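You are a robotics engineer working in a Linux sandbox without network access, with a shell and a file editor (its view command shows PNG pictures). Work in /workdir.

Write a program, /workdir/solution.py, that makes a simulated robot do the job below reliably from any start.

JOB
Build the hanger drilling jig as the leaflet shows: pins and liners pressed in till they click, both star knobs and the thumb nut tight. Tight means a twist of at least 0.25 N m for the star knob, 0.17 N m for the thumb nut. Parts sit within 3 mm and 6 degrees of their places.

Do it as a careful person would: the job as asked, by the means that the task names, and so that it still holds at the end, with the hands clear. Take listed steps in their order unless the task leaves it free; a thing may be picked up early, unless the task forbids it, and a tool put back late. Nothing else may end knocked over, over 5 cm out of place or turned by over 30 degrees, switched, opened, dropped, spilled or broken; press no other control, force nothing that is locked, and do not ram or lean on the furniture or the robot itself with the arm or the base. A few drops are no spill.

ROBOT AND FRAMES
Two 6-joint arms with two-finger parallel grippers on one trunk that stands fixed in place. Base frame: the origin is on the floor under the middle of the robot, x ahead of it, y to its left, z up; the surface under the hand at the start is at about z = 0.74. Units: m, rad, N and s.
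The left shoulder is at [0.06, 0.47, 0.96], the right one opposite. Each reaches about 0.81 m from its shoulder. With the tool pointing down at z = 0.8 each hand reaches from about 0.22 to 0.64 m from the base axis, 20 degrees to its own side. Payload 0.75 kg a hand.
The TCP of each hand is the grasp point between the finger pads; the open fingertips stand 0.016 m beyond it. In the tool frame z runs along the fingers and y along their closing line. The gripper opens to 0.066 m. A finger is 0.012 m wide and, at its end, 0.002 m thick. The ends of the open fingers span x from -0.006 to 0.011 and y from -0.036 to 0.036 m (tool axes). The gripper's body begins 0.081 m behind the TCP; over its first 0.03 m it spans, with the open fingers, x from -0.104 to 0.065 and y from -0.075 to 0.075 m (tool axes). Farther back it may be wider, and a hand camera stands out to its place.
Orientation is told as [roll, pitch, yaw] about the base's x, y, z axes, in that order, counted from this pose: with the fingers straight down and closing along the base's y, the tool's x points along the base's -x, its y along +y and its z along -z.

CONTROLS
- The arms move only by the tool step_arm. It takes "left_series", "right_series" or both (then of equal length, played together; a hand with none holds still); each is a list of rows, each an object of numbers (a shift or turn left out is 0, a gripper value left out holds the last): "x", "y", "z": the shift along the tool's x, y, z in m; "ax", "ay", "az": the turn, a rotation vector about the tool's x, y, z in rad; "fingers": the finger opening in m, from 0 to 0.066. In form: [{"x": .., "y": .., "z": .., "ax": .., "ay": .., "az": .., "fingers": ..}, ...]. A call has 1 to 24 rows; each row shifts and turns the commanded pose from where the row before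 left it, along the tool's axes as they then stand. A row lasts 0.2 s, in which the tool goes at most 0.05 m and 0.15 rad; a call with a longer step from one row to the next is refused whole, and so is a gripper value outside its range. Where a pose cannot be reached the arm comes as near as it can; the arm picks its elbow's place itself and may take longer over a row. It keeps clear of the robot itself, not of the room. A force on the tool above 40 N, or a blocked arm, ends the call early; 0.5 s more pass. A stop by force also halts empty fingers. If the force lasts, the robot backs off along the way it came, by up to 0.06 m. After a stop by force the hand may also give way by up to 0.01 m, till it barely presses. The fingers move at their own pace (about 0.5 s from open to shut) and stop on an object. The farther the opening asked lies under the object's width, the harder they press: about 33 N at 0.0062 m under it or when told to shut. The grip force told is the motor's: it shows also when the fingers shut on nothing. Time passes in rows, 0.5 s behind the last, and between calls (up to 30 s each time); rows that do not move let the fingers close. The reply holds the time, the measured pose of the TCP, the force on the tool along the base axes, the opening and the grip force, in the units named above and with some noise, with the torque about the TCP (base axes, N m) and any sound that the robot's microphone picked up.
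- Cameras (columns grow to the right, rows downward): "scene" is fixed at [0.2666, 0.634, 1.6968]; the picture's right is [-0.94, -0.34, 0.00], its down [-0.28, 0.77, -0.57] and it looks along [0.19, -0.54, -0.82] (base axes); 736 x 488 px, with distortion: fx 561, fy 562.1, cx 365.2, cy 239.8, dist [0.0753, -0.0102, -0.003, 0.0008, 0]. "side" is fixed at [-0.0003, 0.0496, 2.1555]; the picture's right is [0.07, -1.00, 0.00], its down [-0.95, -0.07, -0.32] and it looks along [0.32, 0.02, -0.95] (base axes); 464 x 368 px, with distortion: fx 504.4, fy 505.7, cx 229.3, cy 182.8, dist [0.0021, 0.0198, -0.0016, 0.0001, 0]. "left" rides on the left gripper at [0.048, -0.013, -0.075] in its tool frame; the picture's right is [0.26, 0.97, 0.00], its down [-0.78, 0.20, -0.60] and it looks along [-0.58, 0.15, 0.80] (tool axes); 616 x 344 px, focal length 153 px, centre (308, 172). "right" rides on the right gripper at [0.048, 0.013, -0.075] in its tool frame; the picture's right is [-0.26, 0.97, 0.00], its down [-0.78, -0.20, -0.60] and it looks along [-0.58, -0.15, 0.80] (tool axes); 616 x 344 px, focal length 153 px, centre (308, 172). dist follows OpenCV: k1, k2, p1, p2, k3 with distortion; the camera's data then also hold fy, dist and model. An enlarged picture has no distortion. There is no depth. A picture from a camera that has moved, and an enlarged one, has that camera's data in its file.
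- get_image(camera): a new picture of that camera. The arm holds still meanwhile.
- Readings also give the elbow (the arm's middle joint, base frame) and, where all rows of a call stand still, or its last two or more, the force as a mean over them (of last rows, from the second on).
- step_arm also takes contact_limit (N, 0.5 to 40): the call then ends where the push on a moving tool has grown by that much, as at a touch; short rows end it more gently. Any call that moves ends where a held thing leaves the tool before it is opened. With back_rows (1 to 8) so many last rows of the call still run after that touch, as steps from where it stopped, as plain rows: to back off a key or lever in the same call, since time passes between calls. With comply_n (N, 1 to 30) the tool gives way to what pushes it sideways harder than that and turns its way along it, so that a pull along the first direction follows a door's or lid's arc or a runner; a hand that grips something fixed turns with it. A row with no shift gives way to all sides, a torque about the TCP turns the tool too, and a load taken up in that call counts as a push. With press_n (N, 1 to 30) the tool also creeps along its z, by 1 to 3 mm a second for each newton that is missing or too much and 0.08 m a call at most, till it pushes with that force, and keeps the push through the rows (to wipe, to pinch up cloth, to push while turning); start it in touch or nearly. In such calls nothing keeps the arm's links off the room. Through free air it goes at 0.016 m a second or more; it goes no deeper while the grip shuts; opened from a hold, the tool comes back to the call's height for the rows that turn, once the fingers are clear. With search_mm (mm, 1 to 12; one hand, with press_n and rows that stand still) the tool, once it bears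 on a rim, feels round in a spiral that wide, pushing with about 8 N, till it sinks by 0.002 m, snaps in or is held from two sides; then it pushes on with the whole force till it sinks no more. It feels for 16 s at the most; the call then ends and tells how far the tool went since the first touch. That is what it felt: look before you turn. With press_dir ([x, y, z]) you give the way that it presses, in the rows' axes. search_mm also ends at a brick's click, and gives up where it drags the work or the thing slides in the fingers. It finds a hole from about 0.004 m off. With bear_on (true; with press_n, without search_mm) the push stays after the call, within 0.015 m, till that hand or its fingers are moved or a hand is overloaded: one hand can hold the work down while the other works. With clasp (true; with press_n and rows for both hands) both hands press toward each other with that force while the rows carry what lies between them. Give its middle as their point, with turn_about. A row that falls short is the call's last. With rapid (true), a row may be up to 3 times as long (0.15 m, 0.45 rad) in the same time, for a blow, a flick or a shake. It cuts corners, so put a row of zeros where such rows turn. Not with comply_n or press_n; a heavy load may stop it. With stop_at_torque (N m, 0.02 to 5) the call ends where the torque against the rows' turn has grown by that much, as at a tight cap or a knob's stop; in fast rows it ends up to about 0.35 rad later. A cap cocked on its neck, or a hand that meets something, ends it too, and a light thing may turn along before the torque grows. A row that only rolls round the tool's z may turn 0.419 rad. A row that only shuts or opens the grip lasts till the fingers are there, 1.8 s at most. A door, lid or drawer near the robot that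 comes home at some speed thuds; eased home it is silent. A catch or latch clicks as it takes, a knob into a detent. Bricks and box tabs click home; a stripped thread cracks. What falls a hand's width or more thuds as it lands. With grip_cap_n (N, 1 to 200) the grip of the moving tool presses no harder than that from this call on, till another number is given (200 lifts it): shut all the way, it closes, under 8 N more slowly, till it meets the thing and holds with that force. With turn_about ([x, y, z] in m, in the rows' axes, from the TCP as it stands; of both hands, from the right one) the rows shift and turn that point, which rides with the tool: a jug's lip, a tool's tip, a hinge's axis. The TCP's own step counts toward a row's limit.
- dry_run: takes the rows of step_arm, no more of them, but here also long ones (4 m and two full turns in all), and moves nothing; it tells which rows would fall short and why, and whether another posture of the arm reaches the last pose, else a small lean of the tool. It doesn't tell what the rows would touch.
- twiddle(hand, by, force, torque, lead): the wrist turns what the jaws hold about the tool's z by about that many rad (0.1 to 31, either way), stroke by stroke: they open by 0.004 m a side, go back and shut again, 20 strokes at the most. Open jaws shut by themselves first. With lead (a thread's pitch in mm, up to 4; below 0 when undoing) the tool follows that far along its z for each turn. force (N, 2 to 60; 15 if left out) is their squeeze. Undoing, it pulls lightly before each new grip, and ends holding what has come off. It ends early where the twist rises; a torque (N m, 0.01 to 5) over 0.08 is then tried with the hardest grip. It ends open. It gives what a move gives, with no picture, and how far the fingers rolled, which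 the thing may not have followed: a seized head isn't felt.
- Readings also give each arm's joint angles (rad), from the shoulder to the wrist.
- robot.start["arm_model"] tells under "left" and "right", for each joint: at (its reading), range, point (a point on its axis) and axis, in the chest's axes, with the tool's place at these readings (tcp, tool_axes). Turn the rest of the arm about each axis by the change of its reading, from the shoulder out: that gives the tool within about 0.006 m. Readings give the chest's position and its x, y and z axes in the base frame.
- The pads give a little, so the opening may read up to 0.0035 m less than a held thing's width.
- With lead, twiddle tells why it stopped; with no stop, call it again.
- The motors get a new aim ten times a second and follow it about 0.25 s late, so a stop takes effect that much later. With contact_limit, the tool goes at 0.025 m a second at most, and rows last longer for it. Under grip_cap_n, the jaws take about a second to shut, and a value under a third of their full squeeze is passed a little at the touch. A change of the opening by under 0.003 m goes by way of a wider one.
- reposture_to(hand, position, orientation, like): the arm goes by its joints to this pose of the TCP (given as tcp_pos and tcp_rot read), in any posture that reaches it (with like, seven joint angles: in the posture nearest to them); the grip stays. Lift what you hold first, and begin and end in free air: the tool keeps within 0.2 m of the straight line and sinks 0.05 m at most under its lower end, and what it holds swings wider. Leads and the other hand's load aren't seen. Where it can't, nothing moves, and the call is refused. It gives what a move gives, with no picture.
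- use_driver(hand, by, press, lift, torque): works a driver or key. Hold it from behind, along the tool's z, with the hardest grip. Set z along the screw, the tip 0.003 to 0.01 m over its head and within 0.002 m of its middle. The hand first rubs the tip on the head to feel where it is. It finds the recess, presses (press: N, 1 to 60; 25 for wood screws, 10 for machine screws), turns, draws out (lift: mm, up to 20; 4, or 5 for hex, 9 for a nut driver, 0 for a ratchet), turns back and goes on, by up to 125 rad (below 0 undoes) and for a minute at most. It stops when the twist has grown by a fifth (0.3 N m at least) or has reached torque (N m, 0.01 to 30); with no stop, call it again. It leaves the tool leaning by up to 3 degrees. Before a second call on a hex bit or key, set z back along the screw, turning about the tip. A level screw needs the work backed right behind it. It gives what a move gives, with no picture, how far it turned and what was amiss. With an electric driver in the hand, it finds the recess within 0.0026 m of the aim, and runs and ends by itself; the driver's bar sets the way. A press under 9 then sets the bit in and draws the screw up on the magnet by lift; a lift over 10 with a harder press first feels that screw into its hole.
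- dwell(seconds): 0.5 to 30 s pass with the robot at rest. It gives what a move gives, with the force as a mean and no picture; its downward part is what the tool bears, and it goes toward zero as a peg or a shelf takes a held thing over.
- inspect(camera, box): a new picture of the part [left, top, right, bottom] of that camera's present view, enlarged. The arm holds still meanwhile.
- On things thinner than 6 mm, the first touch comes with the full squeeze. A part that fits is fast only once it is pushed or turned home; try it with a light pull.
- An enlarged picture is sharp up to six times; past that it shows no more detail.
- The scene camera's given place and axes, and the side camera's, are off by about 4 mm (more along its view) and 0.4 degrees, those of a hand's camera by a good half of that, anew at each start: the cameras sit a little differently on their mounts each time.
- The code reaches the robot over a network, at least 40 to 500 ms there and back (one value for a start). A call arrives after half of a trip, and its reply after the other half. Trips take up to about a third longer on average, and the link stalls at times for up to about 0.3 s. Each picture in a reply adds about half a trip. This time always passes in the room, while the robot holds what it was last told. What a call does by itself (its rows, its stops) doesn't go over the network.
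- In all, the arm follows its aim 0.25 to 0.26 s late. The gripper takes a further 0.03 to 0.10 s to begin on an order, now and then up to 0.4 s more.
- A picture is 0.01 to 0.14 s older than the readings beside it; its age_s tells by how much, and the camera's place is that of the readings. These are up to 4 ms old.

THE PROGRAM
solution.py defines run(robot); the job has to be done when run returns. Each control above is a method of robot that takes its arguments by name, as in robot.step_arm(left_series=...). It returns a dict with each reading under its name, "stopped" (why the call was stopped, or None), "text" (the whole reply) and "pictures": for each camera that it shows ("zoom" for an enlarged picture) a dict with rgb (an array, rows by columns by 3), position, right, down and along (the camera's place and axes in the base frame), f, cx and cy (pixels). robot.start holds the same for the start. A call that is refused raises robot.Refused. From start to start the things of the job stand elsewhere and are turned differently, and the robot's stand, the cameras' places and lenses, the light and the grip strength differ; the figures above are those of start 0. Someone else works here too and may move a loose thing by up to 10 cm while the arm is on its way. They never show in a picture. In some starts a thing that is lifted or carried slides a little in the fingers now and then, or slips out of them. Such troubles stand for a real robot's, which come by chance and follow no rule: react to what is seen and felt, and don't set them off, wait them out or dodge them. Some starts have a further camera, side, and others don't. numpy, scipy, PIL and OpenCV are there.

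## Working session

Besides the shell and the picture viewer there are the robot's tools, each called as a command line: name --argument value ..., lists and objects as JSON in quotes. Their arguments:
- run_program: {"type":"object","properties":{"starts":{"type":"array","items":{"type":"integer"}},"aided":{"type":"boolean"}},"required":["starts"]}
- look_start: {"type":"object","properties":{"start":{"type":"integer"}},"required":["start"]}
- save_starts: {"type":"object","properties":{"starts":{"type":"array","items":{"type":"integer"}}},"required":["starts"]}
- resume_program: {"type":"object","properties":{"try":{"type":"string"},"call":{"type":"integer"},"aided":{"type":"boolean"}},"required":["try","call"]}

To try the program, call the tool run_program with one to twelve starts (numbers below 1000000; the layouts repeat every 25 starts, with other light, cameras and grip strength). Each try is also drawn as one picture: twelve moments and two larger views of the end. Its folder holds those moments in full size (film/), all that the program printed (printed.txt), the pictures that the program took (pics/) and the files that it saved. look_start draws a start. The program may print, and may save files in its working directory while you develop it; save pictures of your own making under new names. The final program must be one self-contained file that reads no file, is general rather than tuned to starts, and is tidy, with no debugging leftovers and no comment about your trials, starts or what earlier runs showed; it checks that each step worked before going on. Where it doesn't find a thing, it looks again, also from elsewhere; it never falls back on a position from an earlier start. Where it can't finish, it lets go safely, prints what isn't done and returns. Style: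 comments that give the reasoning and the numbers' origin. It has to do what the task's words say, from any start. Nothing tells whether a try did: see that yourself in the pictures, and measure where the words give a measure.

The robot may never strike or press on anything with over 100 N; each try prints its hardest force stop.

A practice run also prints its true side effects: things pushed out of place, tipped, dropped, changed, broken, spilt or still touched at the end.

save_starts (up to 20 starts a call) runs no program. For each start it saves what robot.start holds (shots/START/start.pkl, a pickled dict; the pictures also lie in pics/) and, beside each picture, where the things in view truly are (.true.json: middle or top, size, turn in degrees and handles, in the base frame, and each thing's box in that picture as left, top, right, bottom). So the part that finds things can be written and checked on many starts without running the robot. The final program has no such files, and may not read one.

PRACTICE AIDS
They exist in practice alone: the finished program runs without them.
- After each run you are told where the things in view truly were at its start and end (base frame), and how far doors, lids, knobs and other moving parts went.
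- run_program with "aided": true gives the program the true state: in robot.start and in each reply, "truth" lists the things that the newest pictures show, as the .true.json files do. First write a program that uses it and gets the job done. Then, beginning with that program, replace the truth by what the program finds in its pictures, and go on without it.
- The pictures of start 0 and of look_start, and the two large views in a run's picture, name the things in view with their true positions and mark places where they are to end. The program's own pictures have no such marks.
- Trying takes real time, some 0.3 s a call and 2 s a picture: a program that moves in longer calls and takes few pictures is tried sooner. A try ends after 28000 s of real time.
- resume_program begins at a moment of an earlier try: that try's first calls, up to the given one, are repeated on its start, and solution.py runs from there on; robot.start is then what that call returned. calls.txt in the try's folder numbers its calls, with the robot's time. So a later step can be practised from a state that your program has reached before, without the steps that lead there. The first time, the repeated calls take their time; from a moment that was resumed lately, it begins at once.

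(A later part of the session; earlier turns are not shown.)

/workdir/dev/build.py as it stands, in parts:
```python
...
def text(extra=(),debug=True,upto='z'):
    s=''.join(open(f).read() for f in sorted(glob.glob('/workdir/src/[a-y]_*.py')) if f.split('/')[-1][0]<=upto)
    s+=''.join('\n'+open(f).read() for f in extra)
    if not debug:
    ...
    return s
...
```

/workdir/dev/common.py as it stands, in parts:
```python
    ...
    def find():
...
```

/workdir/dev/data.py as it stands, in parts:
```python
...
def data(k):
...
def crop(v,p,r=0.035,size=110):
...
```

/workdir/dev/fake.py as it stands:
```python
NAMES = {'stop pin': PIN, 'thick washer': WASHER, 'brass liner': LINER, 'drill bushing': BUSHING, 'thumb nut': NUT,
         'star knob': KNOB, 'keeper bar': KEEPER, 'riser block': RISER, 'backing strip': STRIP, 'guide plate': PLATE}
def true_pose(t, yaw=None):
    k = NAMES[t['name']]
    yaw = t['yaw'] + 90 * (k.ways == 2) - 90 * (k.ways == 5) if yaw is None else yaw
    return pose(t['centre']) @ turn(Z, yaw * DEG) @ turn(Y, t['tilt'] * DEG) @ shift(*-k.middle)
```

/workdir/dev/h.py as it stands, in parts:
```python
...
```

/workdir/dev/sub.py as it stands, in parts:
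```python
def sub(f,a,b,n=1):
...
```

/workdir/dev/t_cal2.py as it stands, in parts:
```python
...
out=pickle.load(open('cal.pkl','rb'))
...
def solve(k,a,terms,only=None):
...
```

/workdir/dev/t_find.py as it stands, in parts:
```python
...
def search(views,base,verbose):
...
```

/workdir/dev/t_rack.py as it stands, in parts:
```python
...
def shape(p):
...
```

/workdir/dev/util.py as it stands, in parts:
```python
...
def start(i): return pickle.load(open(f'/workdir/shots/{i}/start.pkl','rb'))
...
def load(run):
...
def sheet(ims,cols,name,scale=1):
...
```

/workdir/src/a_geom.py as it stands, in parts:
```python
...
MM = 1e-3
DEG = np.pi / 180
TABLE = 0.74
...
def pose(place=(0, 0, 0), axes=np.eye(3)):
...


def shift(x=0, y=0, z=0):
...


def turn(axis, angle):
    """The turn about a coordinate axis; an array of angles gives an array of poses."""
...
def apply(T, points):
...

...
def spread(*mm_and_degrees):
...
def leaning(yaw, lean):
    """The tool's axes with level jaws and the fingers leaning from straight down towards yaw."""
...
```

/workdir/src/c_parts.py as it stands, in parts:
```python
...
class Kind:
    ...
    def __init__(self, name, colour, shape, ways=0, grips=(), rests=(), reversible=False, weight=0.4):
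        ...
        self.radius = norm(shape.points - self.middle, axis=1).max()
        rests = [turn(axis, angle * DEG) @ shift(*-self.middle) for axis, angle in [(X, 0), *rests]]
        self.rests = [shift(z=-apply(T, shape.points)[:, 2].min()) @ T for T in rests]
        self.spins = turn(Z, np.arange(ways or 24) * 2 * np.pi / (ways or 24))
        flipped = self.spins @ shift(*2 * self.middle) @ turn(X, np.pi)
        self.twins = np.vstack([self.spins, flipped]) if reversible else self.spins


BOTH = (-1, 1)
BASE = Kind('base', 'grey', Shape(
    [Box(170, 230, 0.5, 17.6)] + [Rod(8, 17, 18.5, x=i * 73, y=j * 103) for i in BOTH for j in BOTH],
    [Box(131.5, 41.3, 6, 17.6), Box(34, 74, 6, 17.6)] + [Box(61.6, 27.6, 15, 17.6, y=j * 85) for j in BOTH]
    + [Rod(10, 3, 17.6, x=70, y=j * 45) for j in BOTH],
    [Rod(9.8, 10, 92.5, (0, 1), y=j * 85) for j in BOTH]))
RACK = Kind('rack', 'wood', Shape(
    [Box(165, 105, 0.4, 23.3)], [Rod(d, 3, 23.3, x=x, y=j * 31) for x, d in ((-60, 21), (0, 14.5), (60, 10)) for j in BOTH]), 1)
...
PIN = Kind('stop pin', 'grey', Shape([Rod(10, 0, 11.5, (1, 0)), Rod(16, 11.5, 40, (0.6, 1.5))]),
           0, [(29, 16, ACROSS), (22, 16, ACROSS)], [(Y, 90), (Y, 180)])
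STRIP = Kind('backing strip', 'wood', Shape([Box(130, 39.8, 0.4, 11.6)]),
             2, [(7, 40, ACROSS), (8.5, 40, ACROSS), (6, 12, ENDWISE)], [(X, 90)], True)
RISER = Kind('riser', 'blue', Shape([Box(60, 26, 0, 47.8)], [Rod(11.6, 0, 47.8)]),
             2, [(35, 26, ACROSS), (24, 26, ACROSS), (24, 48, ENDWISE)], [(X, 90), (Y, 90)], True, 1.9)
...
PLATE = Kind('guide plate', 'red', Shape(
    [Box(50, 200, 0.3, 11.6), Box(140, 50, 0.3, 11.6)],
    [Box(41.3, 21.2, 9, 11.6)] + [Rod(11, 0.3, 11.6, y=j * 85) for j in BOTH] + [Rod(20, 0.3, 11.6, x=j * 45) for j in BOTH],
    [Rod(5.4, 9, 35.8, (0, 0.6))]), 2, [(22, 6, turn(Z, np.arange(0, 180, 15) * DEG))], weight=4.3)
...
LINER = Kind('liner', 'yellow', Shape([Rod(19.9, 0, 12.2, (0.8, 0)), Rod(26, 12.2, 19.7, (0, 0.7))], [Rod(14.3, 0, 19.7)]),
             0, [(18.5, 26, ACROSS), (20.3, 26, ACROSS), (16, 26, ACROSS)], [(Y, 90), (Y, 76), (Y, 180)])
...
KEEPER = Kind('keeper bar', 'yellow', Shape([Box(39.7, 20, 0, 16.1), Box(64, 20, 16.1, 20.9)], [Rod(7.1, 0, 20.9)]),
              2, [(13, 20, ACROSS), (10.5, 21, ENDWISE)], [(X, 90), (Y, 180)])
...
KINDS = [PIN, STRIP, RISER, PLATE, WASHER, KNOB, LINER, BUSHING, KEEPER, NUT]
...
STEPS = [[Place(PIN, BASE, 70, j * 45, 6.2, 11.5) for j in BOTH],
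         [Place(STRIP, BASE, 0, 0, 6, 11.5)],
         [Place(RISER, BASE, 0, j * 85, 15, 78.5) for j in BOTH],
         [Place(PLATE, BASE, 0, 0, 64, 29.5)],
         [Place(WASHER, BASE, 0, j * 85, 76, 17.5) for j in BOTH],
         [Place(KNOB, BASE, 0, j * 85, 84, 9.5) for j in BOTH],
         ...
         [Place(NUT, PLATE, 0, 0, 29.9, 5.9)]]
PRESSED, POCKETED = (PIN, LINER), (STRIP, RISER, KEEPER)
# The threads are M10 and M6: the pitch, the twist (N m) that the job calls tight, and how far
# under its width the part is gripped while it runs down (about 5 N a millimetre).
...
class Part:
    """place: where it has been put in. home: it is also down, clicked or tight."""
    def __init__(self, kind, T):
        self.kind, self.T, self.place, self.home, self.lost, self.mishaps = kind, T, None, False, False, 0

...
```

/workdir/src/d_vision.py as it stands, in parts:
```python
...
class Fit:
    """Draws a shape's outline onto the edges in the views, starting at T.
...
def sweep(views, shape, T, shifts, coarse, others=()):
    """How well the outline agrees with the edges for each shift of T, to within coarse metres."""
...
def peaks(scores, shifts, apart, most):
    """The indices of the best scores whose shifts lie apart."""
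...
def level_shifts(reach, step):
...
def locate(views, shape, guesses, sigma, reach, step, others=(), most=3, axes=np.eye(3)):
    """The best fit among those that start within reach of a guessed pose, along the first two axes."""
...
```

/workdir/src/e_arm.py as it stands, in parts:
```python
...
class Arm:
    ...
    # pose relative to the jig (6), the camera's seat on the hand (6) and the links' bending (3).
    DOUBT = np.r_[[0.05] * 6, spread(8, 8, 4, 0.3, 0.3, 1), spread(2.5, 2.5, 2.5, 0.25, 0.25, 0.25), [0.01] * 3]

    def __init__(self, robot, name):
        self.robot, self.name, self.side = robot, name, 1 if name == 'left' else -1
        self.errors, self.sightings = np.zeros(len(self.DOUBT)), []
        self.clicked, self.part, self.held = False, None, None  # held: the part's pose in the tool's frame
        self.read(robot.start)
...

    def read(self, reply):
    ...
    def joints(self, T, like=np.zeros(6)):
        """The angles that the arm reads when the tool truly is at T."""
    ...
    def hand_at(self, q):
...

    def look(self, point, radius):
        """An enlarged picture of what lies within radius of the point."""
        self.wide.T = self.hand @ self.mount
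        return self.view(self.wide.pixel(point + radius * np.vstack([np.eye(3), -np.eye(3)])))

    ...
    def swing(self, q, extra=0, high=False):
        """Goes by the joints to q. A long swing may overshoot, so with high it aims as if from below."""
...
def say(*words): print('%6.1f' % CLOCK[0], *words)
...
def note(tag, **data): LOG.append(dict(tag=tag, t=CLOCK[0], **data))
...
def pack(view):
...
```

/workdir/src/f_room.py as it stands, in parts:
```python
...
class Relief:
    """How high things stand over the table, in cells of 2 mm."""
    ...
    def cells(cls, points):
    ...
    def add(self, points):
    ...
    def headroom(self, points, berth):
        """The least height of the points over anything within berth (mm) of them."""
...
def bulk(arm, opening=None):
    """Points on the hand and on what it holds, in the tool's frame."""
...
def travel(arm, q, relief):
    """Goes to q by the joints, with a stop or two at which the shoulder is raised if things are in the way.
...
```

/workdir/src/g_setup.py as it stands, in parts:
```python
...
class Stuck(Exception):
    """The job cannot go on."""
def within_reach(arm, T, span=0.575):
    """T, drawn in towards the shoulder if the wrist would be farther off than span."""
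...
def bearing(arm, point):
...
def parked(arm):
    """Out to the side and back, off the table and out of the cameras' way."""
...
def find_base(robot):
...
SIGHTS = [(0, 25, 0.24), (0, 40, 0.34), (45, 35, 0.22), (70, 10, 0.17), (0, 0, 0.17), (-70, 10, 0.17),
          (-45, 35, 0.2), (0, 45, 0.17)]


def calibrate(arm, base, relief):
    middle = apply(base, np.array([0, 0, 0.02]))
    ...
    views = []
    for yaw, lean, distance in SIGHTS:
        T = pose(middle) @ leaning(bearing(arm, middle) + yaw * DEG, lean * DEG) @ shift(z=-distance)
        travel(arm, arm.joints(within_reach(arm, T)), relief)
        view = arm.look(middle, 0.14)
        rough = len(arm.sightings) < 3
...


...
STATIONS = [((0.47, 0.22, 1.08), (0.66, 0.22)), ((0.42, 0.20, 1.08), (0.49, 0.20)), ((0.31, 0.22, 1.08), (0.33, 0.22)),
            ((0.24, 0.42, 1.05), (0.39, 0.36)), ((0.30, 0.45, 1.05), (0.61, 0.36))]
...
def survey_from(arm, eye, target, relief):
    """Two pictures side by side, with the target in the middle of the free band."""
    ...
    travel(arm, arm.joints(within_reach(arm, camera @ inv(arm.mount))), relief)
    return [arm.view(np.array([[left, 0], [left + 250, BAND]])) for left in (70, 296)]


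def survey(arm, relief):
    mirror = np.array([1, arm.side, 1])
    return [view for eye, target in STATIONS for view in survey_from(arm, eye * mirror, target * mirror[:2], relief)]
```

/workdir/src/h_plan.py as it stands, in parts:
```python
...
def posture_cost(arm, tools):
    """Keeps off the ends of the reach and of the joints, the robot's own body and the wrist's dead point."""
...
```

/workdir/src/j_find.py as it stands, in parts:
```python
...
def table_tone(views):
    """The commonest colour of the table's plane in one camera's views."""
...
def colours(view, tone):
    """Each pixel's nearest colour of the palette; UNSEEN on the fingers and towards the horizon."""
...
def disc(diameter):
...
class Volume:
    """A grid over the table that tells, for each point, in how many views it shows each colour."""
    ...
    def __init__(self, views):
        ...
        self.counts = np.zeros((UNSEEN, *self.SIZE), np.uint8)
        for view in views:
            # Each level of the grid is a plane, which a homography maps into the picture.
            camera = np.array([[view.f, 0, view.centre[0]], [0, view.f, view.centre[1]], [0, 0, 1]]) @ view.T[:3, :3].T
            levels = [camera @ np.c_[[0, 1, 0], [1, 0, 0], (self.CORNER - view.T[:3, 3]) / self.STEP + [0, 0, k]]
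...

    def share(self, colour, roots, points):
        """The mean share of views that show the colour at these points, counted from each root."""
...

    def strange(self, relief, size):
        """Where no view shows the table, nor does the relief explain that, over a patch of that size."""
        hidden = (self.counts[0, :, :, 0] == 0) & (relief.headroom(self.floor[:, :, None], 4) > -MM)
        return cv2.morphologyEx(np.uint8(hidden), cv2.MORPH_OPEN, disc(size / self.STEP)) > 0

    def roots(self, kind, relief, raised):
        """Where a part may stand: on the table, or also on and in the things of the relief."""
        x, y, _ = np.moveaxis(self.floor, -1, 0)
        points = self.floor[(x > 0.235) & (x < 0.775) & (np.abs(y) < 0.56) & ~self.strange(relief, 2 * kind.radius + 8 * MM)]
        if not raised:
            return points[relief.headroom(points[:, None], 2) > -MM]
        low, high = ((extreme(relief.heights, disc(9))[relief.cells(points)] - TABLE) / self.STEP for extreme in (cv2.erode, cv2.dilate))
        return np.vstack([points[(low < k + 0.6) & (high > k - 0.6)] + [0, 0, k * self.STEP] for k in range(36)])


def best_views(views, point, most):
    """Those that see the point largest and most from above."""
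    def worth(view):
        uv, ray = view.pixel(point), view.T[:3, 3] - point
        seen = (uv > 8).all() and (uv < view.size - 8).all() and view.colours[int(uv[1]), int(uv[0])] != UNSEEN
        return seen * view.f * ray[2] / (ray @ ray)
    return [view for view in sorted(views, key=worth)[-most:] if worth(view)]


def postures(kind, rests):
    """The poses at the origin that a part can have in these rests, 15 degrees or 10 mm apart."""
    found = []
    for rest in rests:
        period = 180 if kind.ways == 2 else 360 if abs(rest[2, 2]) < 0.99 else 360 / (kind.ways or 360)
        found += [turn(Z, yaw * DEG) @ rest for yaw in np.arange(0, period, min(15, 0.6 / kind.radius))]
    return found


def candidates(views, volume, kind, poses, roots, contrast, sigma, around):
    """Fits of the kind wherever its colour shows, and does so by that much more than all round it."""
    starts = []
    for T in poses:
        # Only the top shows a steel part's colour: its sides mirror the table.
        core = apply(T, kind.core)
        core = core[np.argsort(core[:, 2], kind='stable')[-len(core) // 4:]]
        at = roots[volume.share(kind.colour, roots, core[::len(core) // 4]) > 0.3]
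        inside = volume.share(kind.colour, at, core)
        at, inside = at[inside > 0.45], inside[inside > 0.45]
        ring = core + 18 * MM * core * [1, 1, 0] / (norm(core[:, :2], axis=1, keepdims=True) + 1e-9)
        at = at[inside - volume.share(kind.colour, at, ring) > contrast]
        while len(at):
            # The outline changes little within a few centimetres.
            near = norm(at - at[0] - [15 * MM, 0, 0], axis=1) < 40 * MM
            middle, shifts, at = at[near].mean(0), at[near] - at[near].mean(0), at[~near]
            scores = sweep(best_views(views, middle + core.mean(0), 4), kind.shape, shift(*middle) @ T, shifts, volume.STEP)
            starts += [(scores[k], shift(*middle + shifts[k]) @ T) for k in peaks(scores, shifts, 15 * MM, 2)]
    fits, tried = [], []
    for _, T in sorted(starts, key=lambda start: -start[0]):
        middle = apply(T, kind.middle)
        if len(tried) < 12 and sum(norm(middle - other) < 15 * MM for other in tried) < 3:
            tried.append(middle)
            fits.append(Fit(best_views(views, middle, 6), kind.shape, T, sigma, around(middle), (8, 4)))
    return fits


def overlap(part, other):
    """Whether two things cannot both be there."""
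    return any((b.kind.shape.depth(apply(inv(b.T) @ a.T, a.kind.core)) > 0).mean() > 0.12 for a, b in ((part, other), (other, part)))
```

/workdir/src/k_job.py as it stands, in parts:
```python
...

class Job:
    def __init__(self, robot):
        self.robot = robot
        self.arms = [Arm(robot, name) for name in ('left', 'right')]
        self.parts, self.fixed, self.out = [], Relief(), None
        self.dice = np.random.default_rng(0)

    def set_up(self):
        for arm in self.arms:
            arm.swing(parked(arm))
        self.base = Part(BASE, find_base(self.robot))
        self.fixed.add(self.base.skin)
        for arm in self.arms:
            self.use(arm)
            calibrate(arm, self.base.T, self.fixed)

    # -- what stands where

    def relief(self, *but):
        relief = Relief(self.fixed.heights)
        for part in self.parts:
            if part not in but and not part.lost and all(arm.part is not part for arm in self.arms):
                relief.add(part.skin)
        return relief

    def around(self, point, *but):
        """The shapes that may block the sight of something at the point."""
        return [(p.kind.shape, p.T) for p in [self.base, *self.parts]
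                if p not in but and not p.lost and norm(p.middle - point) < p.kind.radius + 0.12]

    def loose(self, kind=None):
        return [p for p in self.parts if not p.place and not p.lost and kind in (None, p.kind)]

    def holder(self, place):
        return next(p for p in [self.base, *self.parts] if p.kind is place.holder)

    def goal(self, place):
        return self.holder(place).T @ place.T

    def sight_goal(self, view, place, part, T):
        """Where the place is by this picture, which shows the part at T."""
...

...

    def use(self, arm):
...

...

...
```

```bash
cd /workdir/dev; cat > t_cal3.py <<'E'
from t_cal2 import *
for k in (11,2,8):
    L=pickle.load(open(sorted(glob.glob('/workdir/runs/03[234]_start%d/log.pkl'%(100+k)))[-1],'rb'))
    sw=[e for e in L if e['tag']=='swing']; S=[e for e in L if e['tag']=='survey']
    print(k,'moved after swing (mrad)',np.array([min(np.abs(s['got']-v['q']).max() for s in sw if s['arm']==e['arm']) for e in S for v in e['cal']])*1e3)
for key in out: out[key]['S']=[s for s in out[key]['S'] if abs(s[1][4])>.3]
base=[solve(k,a,[]) for k in range(20) for a in (0,1)]
print(np.round([b[0] for b in base]).astype(int))
print('rms',np.sqrt((np.array([b[2] for b in base])**2).mean(0))*1e3)
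Arm.DOUBT=Arm.DOUBT*3
base=[solve(k,a,[]) for k in range(20) for a in (0,1)]
print(np.round([b[0] for b in base]).astype(int))
print('rms',np.sqrt((np.array([b[2] for b in base])**2).mean(0))*1e3)
print(base[22][2]*1e3,base[23][2]*1e3)
E
timeout 550 python3 t_cal3.py
```

```text
11 moved after swing (mrad) [ 2.46  3.31  3.49  2.86  2.4  10.51  5.42 80.63  3.35  5.27  5.3   5.49  6.4   4.56  3.55  6.11]
2 moved after swing (mrad) [ 2.38  8.58  3.76  2.02  9.12 17.48  6.85  5.06  2.24  5.02  8.48 15.6  11.99  3.3   3.83  5.15]
8 moved after swing (mrad) [10.93  3.37  4.1   2.99  8.21  7.61  6.96  5.18  4.83  2.83 13.12 14.82 11.34  2.6   6.02 17.98]
[ 24  36  25  24  28  22  36  23  25  14  48  25  26  20  17  18  30  14  18  20  24  19 102 107  30  16  23  13  23  12  25  20  30  19  64  33  34  32  25  25]
rms [12.32  4.11  5.58 39.71 24.37 33.18  6.55  7.4   1.25  2.76  4.82  1.5   2.15  1.67  2.33  3.29  2.99  0.37  2.61  3.57  1.57]
[19 27 17 18 21 14 28 17 17 10 40 12 17 13 12 13 22 10 14 13 15 11 82 88 27 11 17  9 19 10 18 14 22 10 60 28 28 24 17 19]
rms [12.33  4.64  6.08 39.68 24.41 33.22  6.59  7.45  1.3   3.1   5.39  1.5   2.19  1.69  2.46  3.4   3.23  0.38  3.13  9.96  1.75]
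[ -2.05  -8.56 -12.9    7.44  43.56  27.86   4.04  12.73  -1.29   5.06  15.81   0.26   4.69   1.52  -2.88   4.13  -8.25  -0.61  -7.21   9.57  -0.88] [ -6.49   5.9  -14.16  -4.75 -11.66 -29.11 -10.45  16.54  -0.76   0.45   5.38  -0.79  -7.14  -0.28   2.82  -5.17  -2.66  -0.44  -8.03  29.06   4.63]
```

```bash
cd /workdir; python3 - <<'E'
import json,glob,numpy as np
for k in range(100,120):
    d=sorted(glob.glob('runs/03[234]_start%d'%k))[-1]
    ages=[json.load(open(f))['age_s'] for f in glob.glob(d+'/pics/*zoom.json')]
    lines=open(d+'/calls.txt').read().splitlines()
    if k==100: print('\n'.join(lines[3:9]))
    import re
    t=[(float(re.search(r'([\d.]+) ?s',l).group(1)),'inspect' in l) for l in lines if re.search(r'([\d.]+) ?s',l)]
    dt=[b[0]-a[0] for a,b in zip(t,t[1:]) if b[1]]
    print(k,'age %.3f'%np.mean(ages),'dt %.2f'%np.median(dt))
E
```

```text
4 8.6 s reposture_to
5 8.7 s inspect
6 11.6 s reposture_to
7 11.8 s inspect
8 15.4 s reposture_to
9 15.6 s inspect
100 age 0.077 dt 0.10
101 age 0.094 dt 0.20
102 age 0.033 dt 0.10
103 age 0.032 dt 0.20
104 age 0.104 dt 0.40
105 age 0.093 dt 0.20
106 age 0.036 dt 0.50
107 age 0.031 dt 0.30
108 age 0.030 dt 0.30
109 age 0.031 dt 0.20
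110 age 0.038 dt 0.10
111 age 0.109 dt 0.10
112 age 0.030 dt 0.30
113 age 0.032 dt 0.30
114 age 0.030 dt 0.20
115 age 0.032 dt 0.20
116 age 0.038 dt 0.40
117 age 0.078 dt 0.10
118 age 0.104 dt 0.30
119 age 0.035 dt 0.10
```

```bash
cd /workdir/dev; cat > t_12.py <<'E'
from data import *
d=data(12)
for a in (0,1):
    tone=table_tone(d['views'][10*a:10*a+10])
    for v in d['views'][10*a:10*a+10]+d['cal'][8*a:8*a+8]: v.colours=colours(v,tone)
V=d['views']+d['cal']
t=[t for t in d['things'] if t['name']=='stop pin' and t['tilt']>5][0]; print(t,d['off'],d['base'][:3,3])
print([(o['name'],o['centre'],o['yaw']) for o in d['other']])
c=np.array(t['centre'])+d['off']
B=best_views(V,c,12)[::-1]
sheet([crop(v,c,.04,200) for v in B],6,'a')
E
python3 t_12.py
```

```text
{'name': 'stop pin', 'centre': [0.576, -0.154, 0.759], 'size': [0.016, 0.016, 0.04], 'yaw': -103.0, 'tilt': 32, 'foot_top_z': [0.737, 0.781]} [ 0. -0. -0.] [ 0.52 -0.04  0.74]
[]
```

View /workdir/pics/a.png

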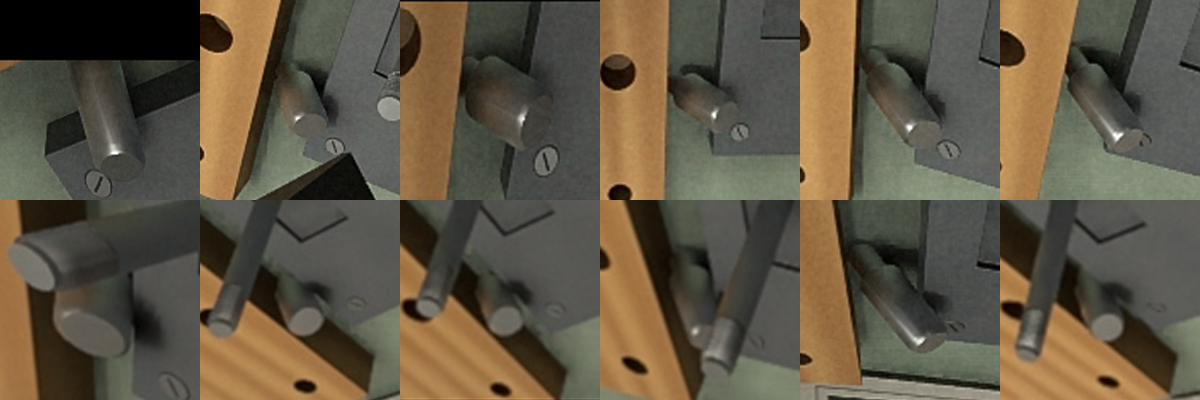

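```bash
cd /workdir/dev; cat >> t_12.py <<'E'
import time
base=Part(BASE,d['base']); vol=Volume(V); relief=Relief(); relief.add(base.skin)
f=max(candidates(V,vol,RACK,postures(RACK,RACK.rests[:1]),vol.roots(RACK,relief,0),.3,spread(3,3,.3,.5,.5,8),lambda p:[(BASE.shape,base.T)]),key=lambda f:f.score)
rack=Part(RACK,f.T); relief.add(rack.skin); others=[(o.kind.shape,o.T) for o in (base,rack)]
R=[turn(Y,a*DEG)@shift(*-PIN.middle) for a in (30,)]; R=[shift(z=-apply(T,PIN.shape.points)[:,2].min())@T for T in R]
for P in postures(PIN,R):
    T=shift(c[0],c[1],TABLE)@P; sh=level_shifts(.006,.003)
    s=sweep(best_views(V,c,4),PIN.shape,T,sh,.003); T=shift(*sh[s.argmax()])@T
    f=Fit(best_views(V,c,6),PIN.shape,T,spread(3,3,3,6,6,8),others,(8,4))
    core=apply(P,PIN.core); core=core[np.argsort(core[:,2],kind='stable')[-len(core)//4:]]
    print(P[:2,2],'%.2f'%s.max(),'%.2f %.2f'%(f.score,f.chance),f.T[:3,2],vol.share('grey',(T[:3,3]-P[:3,3])[None],core))
E
python3 t_12.py | tail -24
```

```text
[0.5 0. ] 0.40 0.36 0.25 [ 0.36 -0.02  0.93] [0.52]
[0.48 0.13] 0.40 0.40 0.26 [0.33 0.14 0.93] [0.46]
[0.43 0.25] 0.40 0.39 0.26 [0.39 0.3  0.87] [0.59]
[0.35 0.35] 0.42 0.52 0.24 [0.25 0.47 0.85] [0.94]
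[0.25 0.43] 0.46 0.53 0.30 [0.22 0.5  0.84] [0.94]
[0.13 0.48] 0.52 0.70 0.28 [0.03 0.54 0.84] [0.97]
[0.  0.5] 0.55 0.70 0.28 [0.02 0.53 0.85] [0.99]
[-0.13  0.48] 0.53 0.70 0.28 [0.02 0.53 0.85] [0.97]
[-0.25  0.43] 0.48 0.58 0.26 [-0.08  0.47  0.88] [0.98]
[-0.35  0.35] 0.43 0.51 0.28 [-0.23  0.37  0.9 ] [0.95]
[-0.43  0.25] 0.44 0.53 0.33 [-0.38  0.25  0.89] [0.56]
[-0.48  0.13] 0.44 0.39 0.28 [-0.56  0.19  0.81] [0.63]
[-0.5  0. ] 0.43 0.44 0.30 [-0.46  0.08  0.88] [0.51]
[-0.48 -0.13] 0.43 0.43 0.27 [-0.45 -0.14  0.88] [0.59]
[-0.43 -0.25] 0.45 0.42 0.31 [-0.38 -0.17  0.91] [0.52]
[-0.35 -0.35] 0.48 0.45 0.27 [-0.36 -0.38  0.85] [0.81]
[-0.25 -0.43] 0.47 0.42 0.28 [-0.35 -0.39  0.85] [0.72]
[-0.13 -0.48] 0.42 0.46 0.29 [ 0.04 -0.51  0.86] [0.61]
[-0.  -0.5] 0.38 0.45 0.27 [ 0.03 -0.48  0.88] [0.64]
[ 0.13 -0.48] 0.37 0.30 0.21 [ 0.09 -0.54  0.84] [0.5]
[ 0.25 -0.43] 0.35 0.33 0.19 [ 0.24 -0.48  0.84] [0.62]
[ 0.35 -0.35] 0.37 0.34 0.25 [ 0.24 -0.33  0.91] [0.3]
[ 0.43 -0.25] 0.36 0.36 0.25 [ 0.3  -0.22  0.93] [0.36]
[ 0.48 -0.13] 0.38 0.37 0.24 [ 0.31 -0.14  0.94] [0.4]
```

```bash
cd /workdir; cp -r src src_bak1; cat > /tmp/ed.py <<'E'
import sys; sys.path.insert(0,'/workdir/dev')
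from sub import sub
S='/workdir/src/'
sub(S+'e_arm.py','''    def look(self, point, radius):
        """An enlarged picture of what lies within radius of the point."""
''','''    def rest(self):
        """The arm creeps on after a move, and a picture is older than the pose that comes with it."""
        self.read(self.robot.dwell(seconds=0.5))

    def look(self, point, radius):
        """An enlarged picture of what lies within radius of the point."""
        self.rest()
''')
sub(S+'e_arm.py','''        self.errors, self.sightings = np.zeros(len(self.DOUBT)), []
''','''        self.errors, self.sightings, self.tone = np.zeros(len(self.DOUBT)), [], None  # tone: the table's, to its camera
''')
sub(S+'e_arm.py','''spread(8, 8, 4, 0.3, 0.3, 1), spread(2.5, 2.5, 2.5, 0.25, 0.25, 0.25)''','''spread(8, 8, 4, 0.3, 0.35, 0.5), spread(2.5, 2.5, 2.5, 0.25, 0.25, 0.25)''')
sub(S+'g_setup.py','(-45, 35, 0.2), (0, 45, 0.17)]','(-45, 35, 0.2), (0, 36, 0.17)]')
sub(S+'g_setup.py','''def calibrate(arm, base, relief):''','''def facing(arm, point, yaw, lean, distance):
    """The tool's pose that points at the point from that distance, or from as near to there as the arm gets."""
    return within_reach(arm, pose(point) @ leaning(bearing(arm, point) + yaw * DEG, lean * DEG) @ shift(z=-distance))


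def calibrate(arm, base, relief):''')
sub(S+'g_setup.py','''    for yaw, lean, distance in SIGHTS:
        T = pose(middle) @ leaning(bearing(arm, middle) + yaw * DEG, lean * DEG) @ shift(z=-distance)
        travel(arm, arm.joints(within_reach(arm, T)), relief)
''','''    for sight in SIGHTS:
        travel(arm, arm.joints(facing(arm, middle, *sight)), relief)
''')
sub(S+'g_setup.py','''    for view in views:
        view.T = arm.hand_at(view.q) @ arm.mount
''','''    if len(arm.sightings) < 5:
        raise Stuck(f'the {arm.name} hand camera does not see the base')
    for view in views:
        view.T = arm.hand_at(view.q) @ arm.mount
''')
sub(S+'g_setup.py','''    return [arm.view(np.array''','''    arm.rest()
    return [arm.view(np.array''')
sub(S+'g_setup.py','''def survey(arm, relief):
    mirror = np.array([1, arm.side, 1])
    return [view for eye, target in STATIONS for view in survey_from(arm, eye * mirror, target * mirror[:2], relief)]
''','''def survey(arm, relief, aside=(0, 0, 0)):
    mirror = np.array([1, arm.side, 1])
    return [view for eye, target in STATIONS
            for view in survey_from(arm, np.add(eye, aside) * mirror, target * mirror[:2], relief)]


def look_round(arm, point, radius, relief, yaws):
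    """Pictures of the point from several sides, with the hand well above anything that may stand unseen."""
    views, leans = [], np.arange(-20, 50, 10)
    for yaw in yaws:
        tools = np.array([facing(arm, np.r_[point[:2], TABLE], yaw, lean, 0.19) for lean in leans])
        cost = posture_cost(arm, tools) + ((leans - 20) / 15) ** 2
        cost[relief.headroom(apply(tools, bulk(arm)), 20) < 25 * MM] = np.inf
        if np.isfinite(cost.min()):
            travel(arm, arm.joints(tools[cost.argmin()]), relief)
            views.append(arm.look(point, radius))
    return views
''')
sub(S+'c_parts.py','''        rests = [turn(axis, angle * DEG) @ shift(*-self.middle) for axis, angle in [(X, 0), *rests]]
        self.rests = [shift(z=-apply(T, shape.points)[:, 2].min()) @ T for T in rests]
''','''        self.rests = [self.tipped(*rest) for rest in [(X, 0), *rests]]
        self.leans = [self.tipped(axis, angle) for axis in (Y, X)[:1 + (ways == 2)] for angle in (15, 30, 45, 60)]
''')
sub(S+'c_parts.py','''        self.twins = np.vstack([self.spins, flipped]) if reversible else self.spins
''','''        self.twins = np.vstack([self.spins, flipped]) if reversible else self.spins

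    def tipped(self, axis, degrees):
        """The pose, turned so, with the middle over the origin and the lowest point level with it."""
        T = turn(axis, degrees * DEG) @ shift(*-self.middle)
        return shift(z=-apply(T, self.shape.points)[:, 2].min()) @ T
''')
sub(S+'c_parts.py','''PRESSED, POCKETED = (PIN, LINER), (STRIP, RISER, KEEPER)
''','''PLACES = sum(STEPS, [])
PRESSED = (PIN, LINER)
''')
sub(S+'c_parts.py','''self.lost, self.mishaps = kind, T, None, False, False, 0''','''self.lost, self.tamped = kind, T, None, False, False, 0''')
s=open(S+'j_find.py').read()
a=s.index('    def strange(self'); b=s.index('def best_views')
s=s[:a]+'''    def strange(self, relief, size):
        """Where no view shows the table, nor does the relief explain that, over a patch of that size."""
        hidden = (self.counts[0, :, :, 0] == 0) & (relief.headroom(self.floor[:, :, None], 4) > -MM)
        return cv2.morphologyEx(np.uint8(hidden), cv2.MORPH_OPEN, disc(size / self.STEP)) > 0

    def roots(self, kind, relief, raised):
        """Where a part may stand: on the table, or also on and in the things of the relief."""
        x, y, _ = np.moveaxis(self.floor, -1, 0)
        points = self.floor[(x > 0.235) & (x < 0.775) & (np.abs(y) < 0.56) & ~self.strange(relief, 2 * kind.radius + 8 * MM)]
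        if not raised:
            return points[relief.headroom(points[:, None], 2) > -MM]
        low, high = ((extreme(relief.heights, disc(9))[relief.cells(points)] - TABLE) / self.STEP
                     for extreme in (cv2.erode, cv2.dilate))
        return np.vstack([points[(low < k + 0.6) & (high > k - 0.6)] + [0, 0, k * self.STEP] for k in range(36)])

    def table(self):
        """The cells that are the table's: those seen as such, and all that lie behind them."""
        seen = cv2.morphologyEx(np.uint8(2 * self.counts[0, :, :, 0] > self.total[:, :, 0]), cv2.MORPH_OPEN, disc(7))
        _, patches, sizes, _ = cv2.connectedComponentsWithStats(seen)
        hull = cv2.convexHull(cv2.findNonZero(np.uint8(patches == 1 + sizes[1:, cv2.CC_STAT_AREA].argmax())))
        return np.maximum.accumulate(cv2.fillConvexPoly(0 * seen, hull, 1), 0) > 0

    def clutter(self, relief):
        """Points on top of the things that do not belong to the job.

        Such a thing ends below the first level through which the table is seen. No view looks over
        the leaflets, but they lean back at 60 degrees from their feet.
        """
        strange = self.strange(relief, 20 * MM) & self.table()
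        rows = np.arange(self.SIZE[0])[:, None]
        behind = rows - np.maximum.accumulate(np.where(strange, 0, rows), 0)
        free = self.counts[0] > 0
        heights = np.minimum(np.where(free.any(-1), free.argmax(-1) * self.STEP, 0.3), 20 * MM + 1.75 * behind * self.STEP)
        tops = (self.floor + heights[..., None] * [0, 0, 1])[strange]
        return np.vstack([tops + offset for offset in level_shifts(MM, 2 * MM)])


'''+s[b:]
a=s.index('def postures'); b=s.index('def overlap')
s=s[:a]+'''def postures(kind, rests):
    """The poses at the origin that a part can have in these rests, 15 degrees or 10 mm apart."""
    found = []
    for rest in rests:
        period = 360 if abs(rest[2, 2]) < 0.99 else 360 / (kind.ways or 360)
        found += [turn(Z, yaw * DEG) @ rest for yaw in np.arange(0, period, min(15, 0.6 / kind.radius))]
    return found


# The search goes from the easy and the common to the rare: the kinds, their rests, and whether on
# top of other things. What has been found is a floor and a screen for what comes later.
LARGE = [PLATE, STRIP, RISER]
STAGES = [(LARGE, 'upright', False), ([kind for kind in KINDS if kind not in LARGE], 'upright', False),
          (KINDS, 'lying', False), (KINDS, 'upright', True), (KINDS, 'lying', True), (KINDS, 'leaning', True)]


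def candidates(views, volume, kind, rest, raised, relief, around):
    """Fits of the kind wherever its colour shows; on the bare table, only where it also stands out."""
    roots, starts = volume.roots(kind, relief, raised), []
    for T in postures(kind, {'upright': kind.rests[:1], 'lying': kind.rests[1:], 'leaning': kind.leans}[rest]):
        # Only the top shows a steel part's colour: its sides mirror the table.
        core = apply(T, kind.core)
        core = core[np.argsort(core[:, 2], kind='stable')[-len(core) // 4:]]
        at = roots[volume.share(kind.colour, roots, core[::len(core) // 4]) > 0.3]
        inside = volume.share(kind.colour, at, core)
        at, inside = at[inside > 0.45], inside[inside > 0.45]
        if not raised:
            ring = core + 18 * MM * core * [1, 1, 0] / (norm(core[:, :2], axis=1, keepdims=True) + 1e-9)
            at = at[inside - volume.share(kind.colour, at, ring) > 0.25]
        while len(at):
            # The outline changes little within a few centimetres.
            near = norm(at - at[0] - [15 * MM, 0, 0], axis=1) < 40 * MM
            middle, shifts, at = at[near].mean(0), at[near] - at[near].mean(0), at[~near]
            scores = sweep(best_views(views, middle + core.mean(0), 4), kind.shape, shift(*middle) @ T, shifts, volume.STEP)
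            starts += [(scores[k], shift(*middle + shifts[k]) @ T) for k in peaks(scores, shifts, 15 * MM, 2)]
    sigma = spread(3, 3, 3, 6, 6, 8) if rest == 'leaning' else spread(3, 3, 2, 2, 2, 8) if raised else spread(3, 3, 0.3, 0.5, 0.5, 8)
    found, tried = [], []
    for _, T in sorted(starts, key=lambda start: -start[0]):
        middle = apply(T, kind.middle)
        if len(tried) < (90 if raised else 12) and sum(norm(middle - other) < 15 * MM for other in tried) < 3:
            tried.append(middle)
            fit = Fit(best_views(views, middle, 6), kind.shape, T, sigma, around(middle), (8, 4))
            found.append((fit.score, Part(kind, fit.T)))
    return found


def close_fit(views, kind, guesses, sigma, others):
    """The best fit of the kind to close-ups, with its score. At such a scale the views disagree by some
    pixels, so each is scored on its own."""
    T = locate(views, kind.shape, guesses, sigma, 8 * MM, 2 * MM, others).T
    fits = [Fit([view], kind.shape, T, spread(1, 1, 0.5, 0.5, 0.5, 2), others, (8, 4)) for view in views]
    return np.average([fit.score for fit in fits], weights=[fit.count + 1e-9 for fit in fits]), Part(kind, T)


'''+s[b:]
open(S+'j_find.py','w').write(s)

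s=open(S+'k_job.py').read()
a=s.index('class Job:'); b=s.index('    def holder(')
s=s[:a]+'''class Job:
    def __init__(self, robot):
        self.robot = robot
        self.arms = [Arm(robot, name) for name in ('left', 'right')]
        self.fixtures, self.parts, self.fixed, self.out = [], [], Relief(), None
        self.step, self.mishaps, self.dice = STEPS[0], 0, np.random.default_rng(0)

    def set_up(self):
        for arm in self.arms:
            arm.swing(parked(arm))
        self.base = Part(BASE, find_base(self.robot))
        self.fix(self.base)
        views = []
        for arm in self.arms:
            self.use(arm)
            near, far = calibrate(arm, self.base.T, self.fixed), survey(arm, self.fixed)
            arm.tone = table_tone(far)
            views += painted(near + far, arm.tone)
            note('survey', arm=arm.name, errors=arm.errors, base=self.base.T, views=[pack(v) for v in far], cal=[pack(v) for v in near])  #DBG
        self.take_stock(views)
        self.find()

    def take_stock(self, views):
        volume = Volume(views)
        racks = candidates(views, volume, RACK, 'upright', False, self.fixed, self.around)
        score, rack = max(racks, key=lambda found: found[0], default=(0, None))
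        if score > 0.5:
            self.fix(rack)
        say('rack %.2f' % score)  #DBG
        self.table = cv2.erode(np.uint8(volume.table()), disc(9)) > 0, volume.floor
        self.search(views, volume, STAGES[:2], 0.65)
        self.clutter = Relief()
        self.clutter.add(volume.clutter(self.relief()))
        self.search(views, volume, STAGES[2:], 1)

    # -- what stands where

    def fix(self, thing):
        self.fixtures.append(thing)
        self.fixed.add(thing.skin)

    def relief(self, *but):
        relief = Relief(self.fixed.heights)
        for part in self.parts:
            if part not in but and not part.lost and all(arm.part is not part for arm in self.arms):
                relief.add(part.skin)
        return relief

    def around(self, point, *but):
        """The shapes that may block the sight of something at the point."""
        return [(p.kind.shape, p.T) for p in self.fixtures + self.parts
                if p not in but and not p.lost and norm(p.middle - point) < p.kind.radius + 0.12]

    def loose(self, kind=None):
        return [p for p in self.parts if not p.place and not p.lost and kind in (None, p.kind)]

'''+s[b:]
open(S+'k_job.py','w').write(s)
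E
python3 /tmp/ed.py; cat dev/sub.py
```

```text
def sub(f,a,b,n=1):
    f='/workdir/'+f; s=open(f).read(); assert s.count(a)>=1,(f,a); assert n!=1 or s.count(a)==1,('many',f,a); open(f,'w').write(s.replace(a,b))Traceback (most recent call last):
  File "/tmp/ed.py", line 4, in <module>
    sub(S+'e_arm.py','''    def look(self, point, radius):
    ~~~^^^^^^^^^^^^^^^^^^^^^^^^^^^^^^^^^^^^^^^^^^^^^^^^^^^
            """An enlarged picture of what lies within radius of the point."""
            ^^^^^^^^^^^^^^^^^^^^^^^^^^^^^^^^^^^^^^^^^^^^^^^^^^^^^^^^^^^^^^^^^^
    ...<6 lines>...
            self.rest()
            ^^^^^^^^^^^
    ''')
    ^^^^
  File "/workdir/dev/sub.py", line 2, in sub
    f='/workdir/'+f; s=open(f).read(); assert s.count(a)>=1,(f,a); assert n!=1 or s.count(a)==1,('many',f,a); open(f,'w').write(s.replace(a,b))
                       ~~~~^^^
FileNotFoundError: [Errno 2] No such file or directory: '/workdir//workdir/src/e_arm.py'
```

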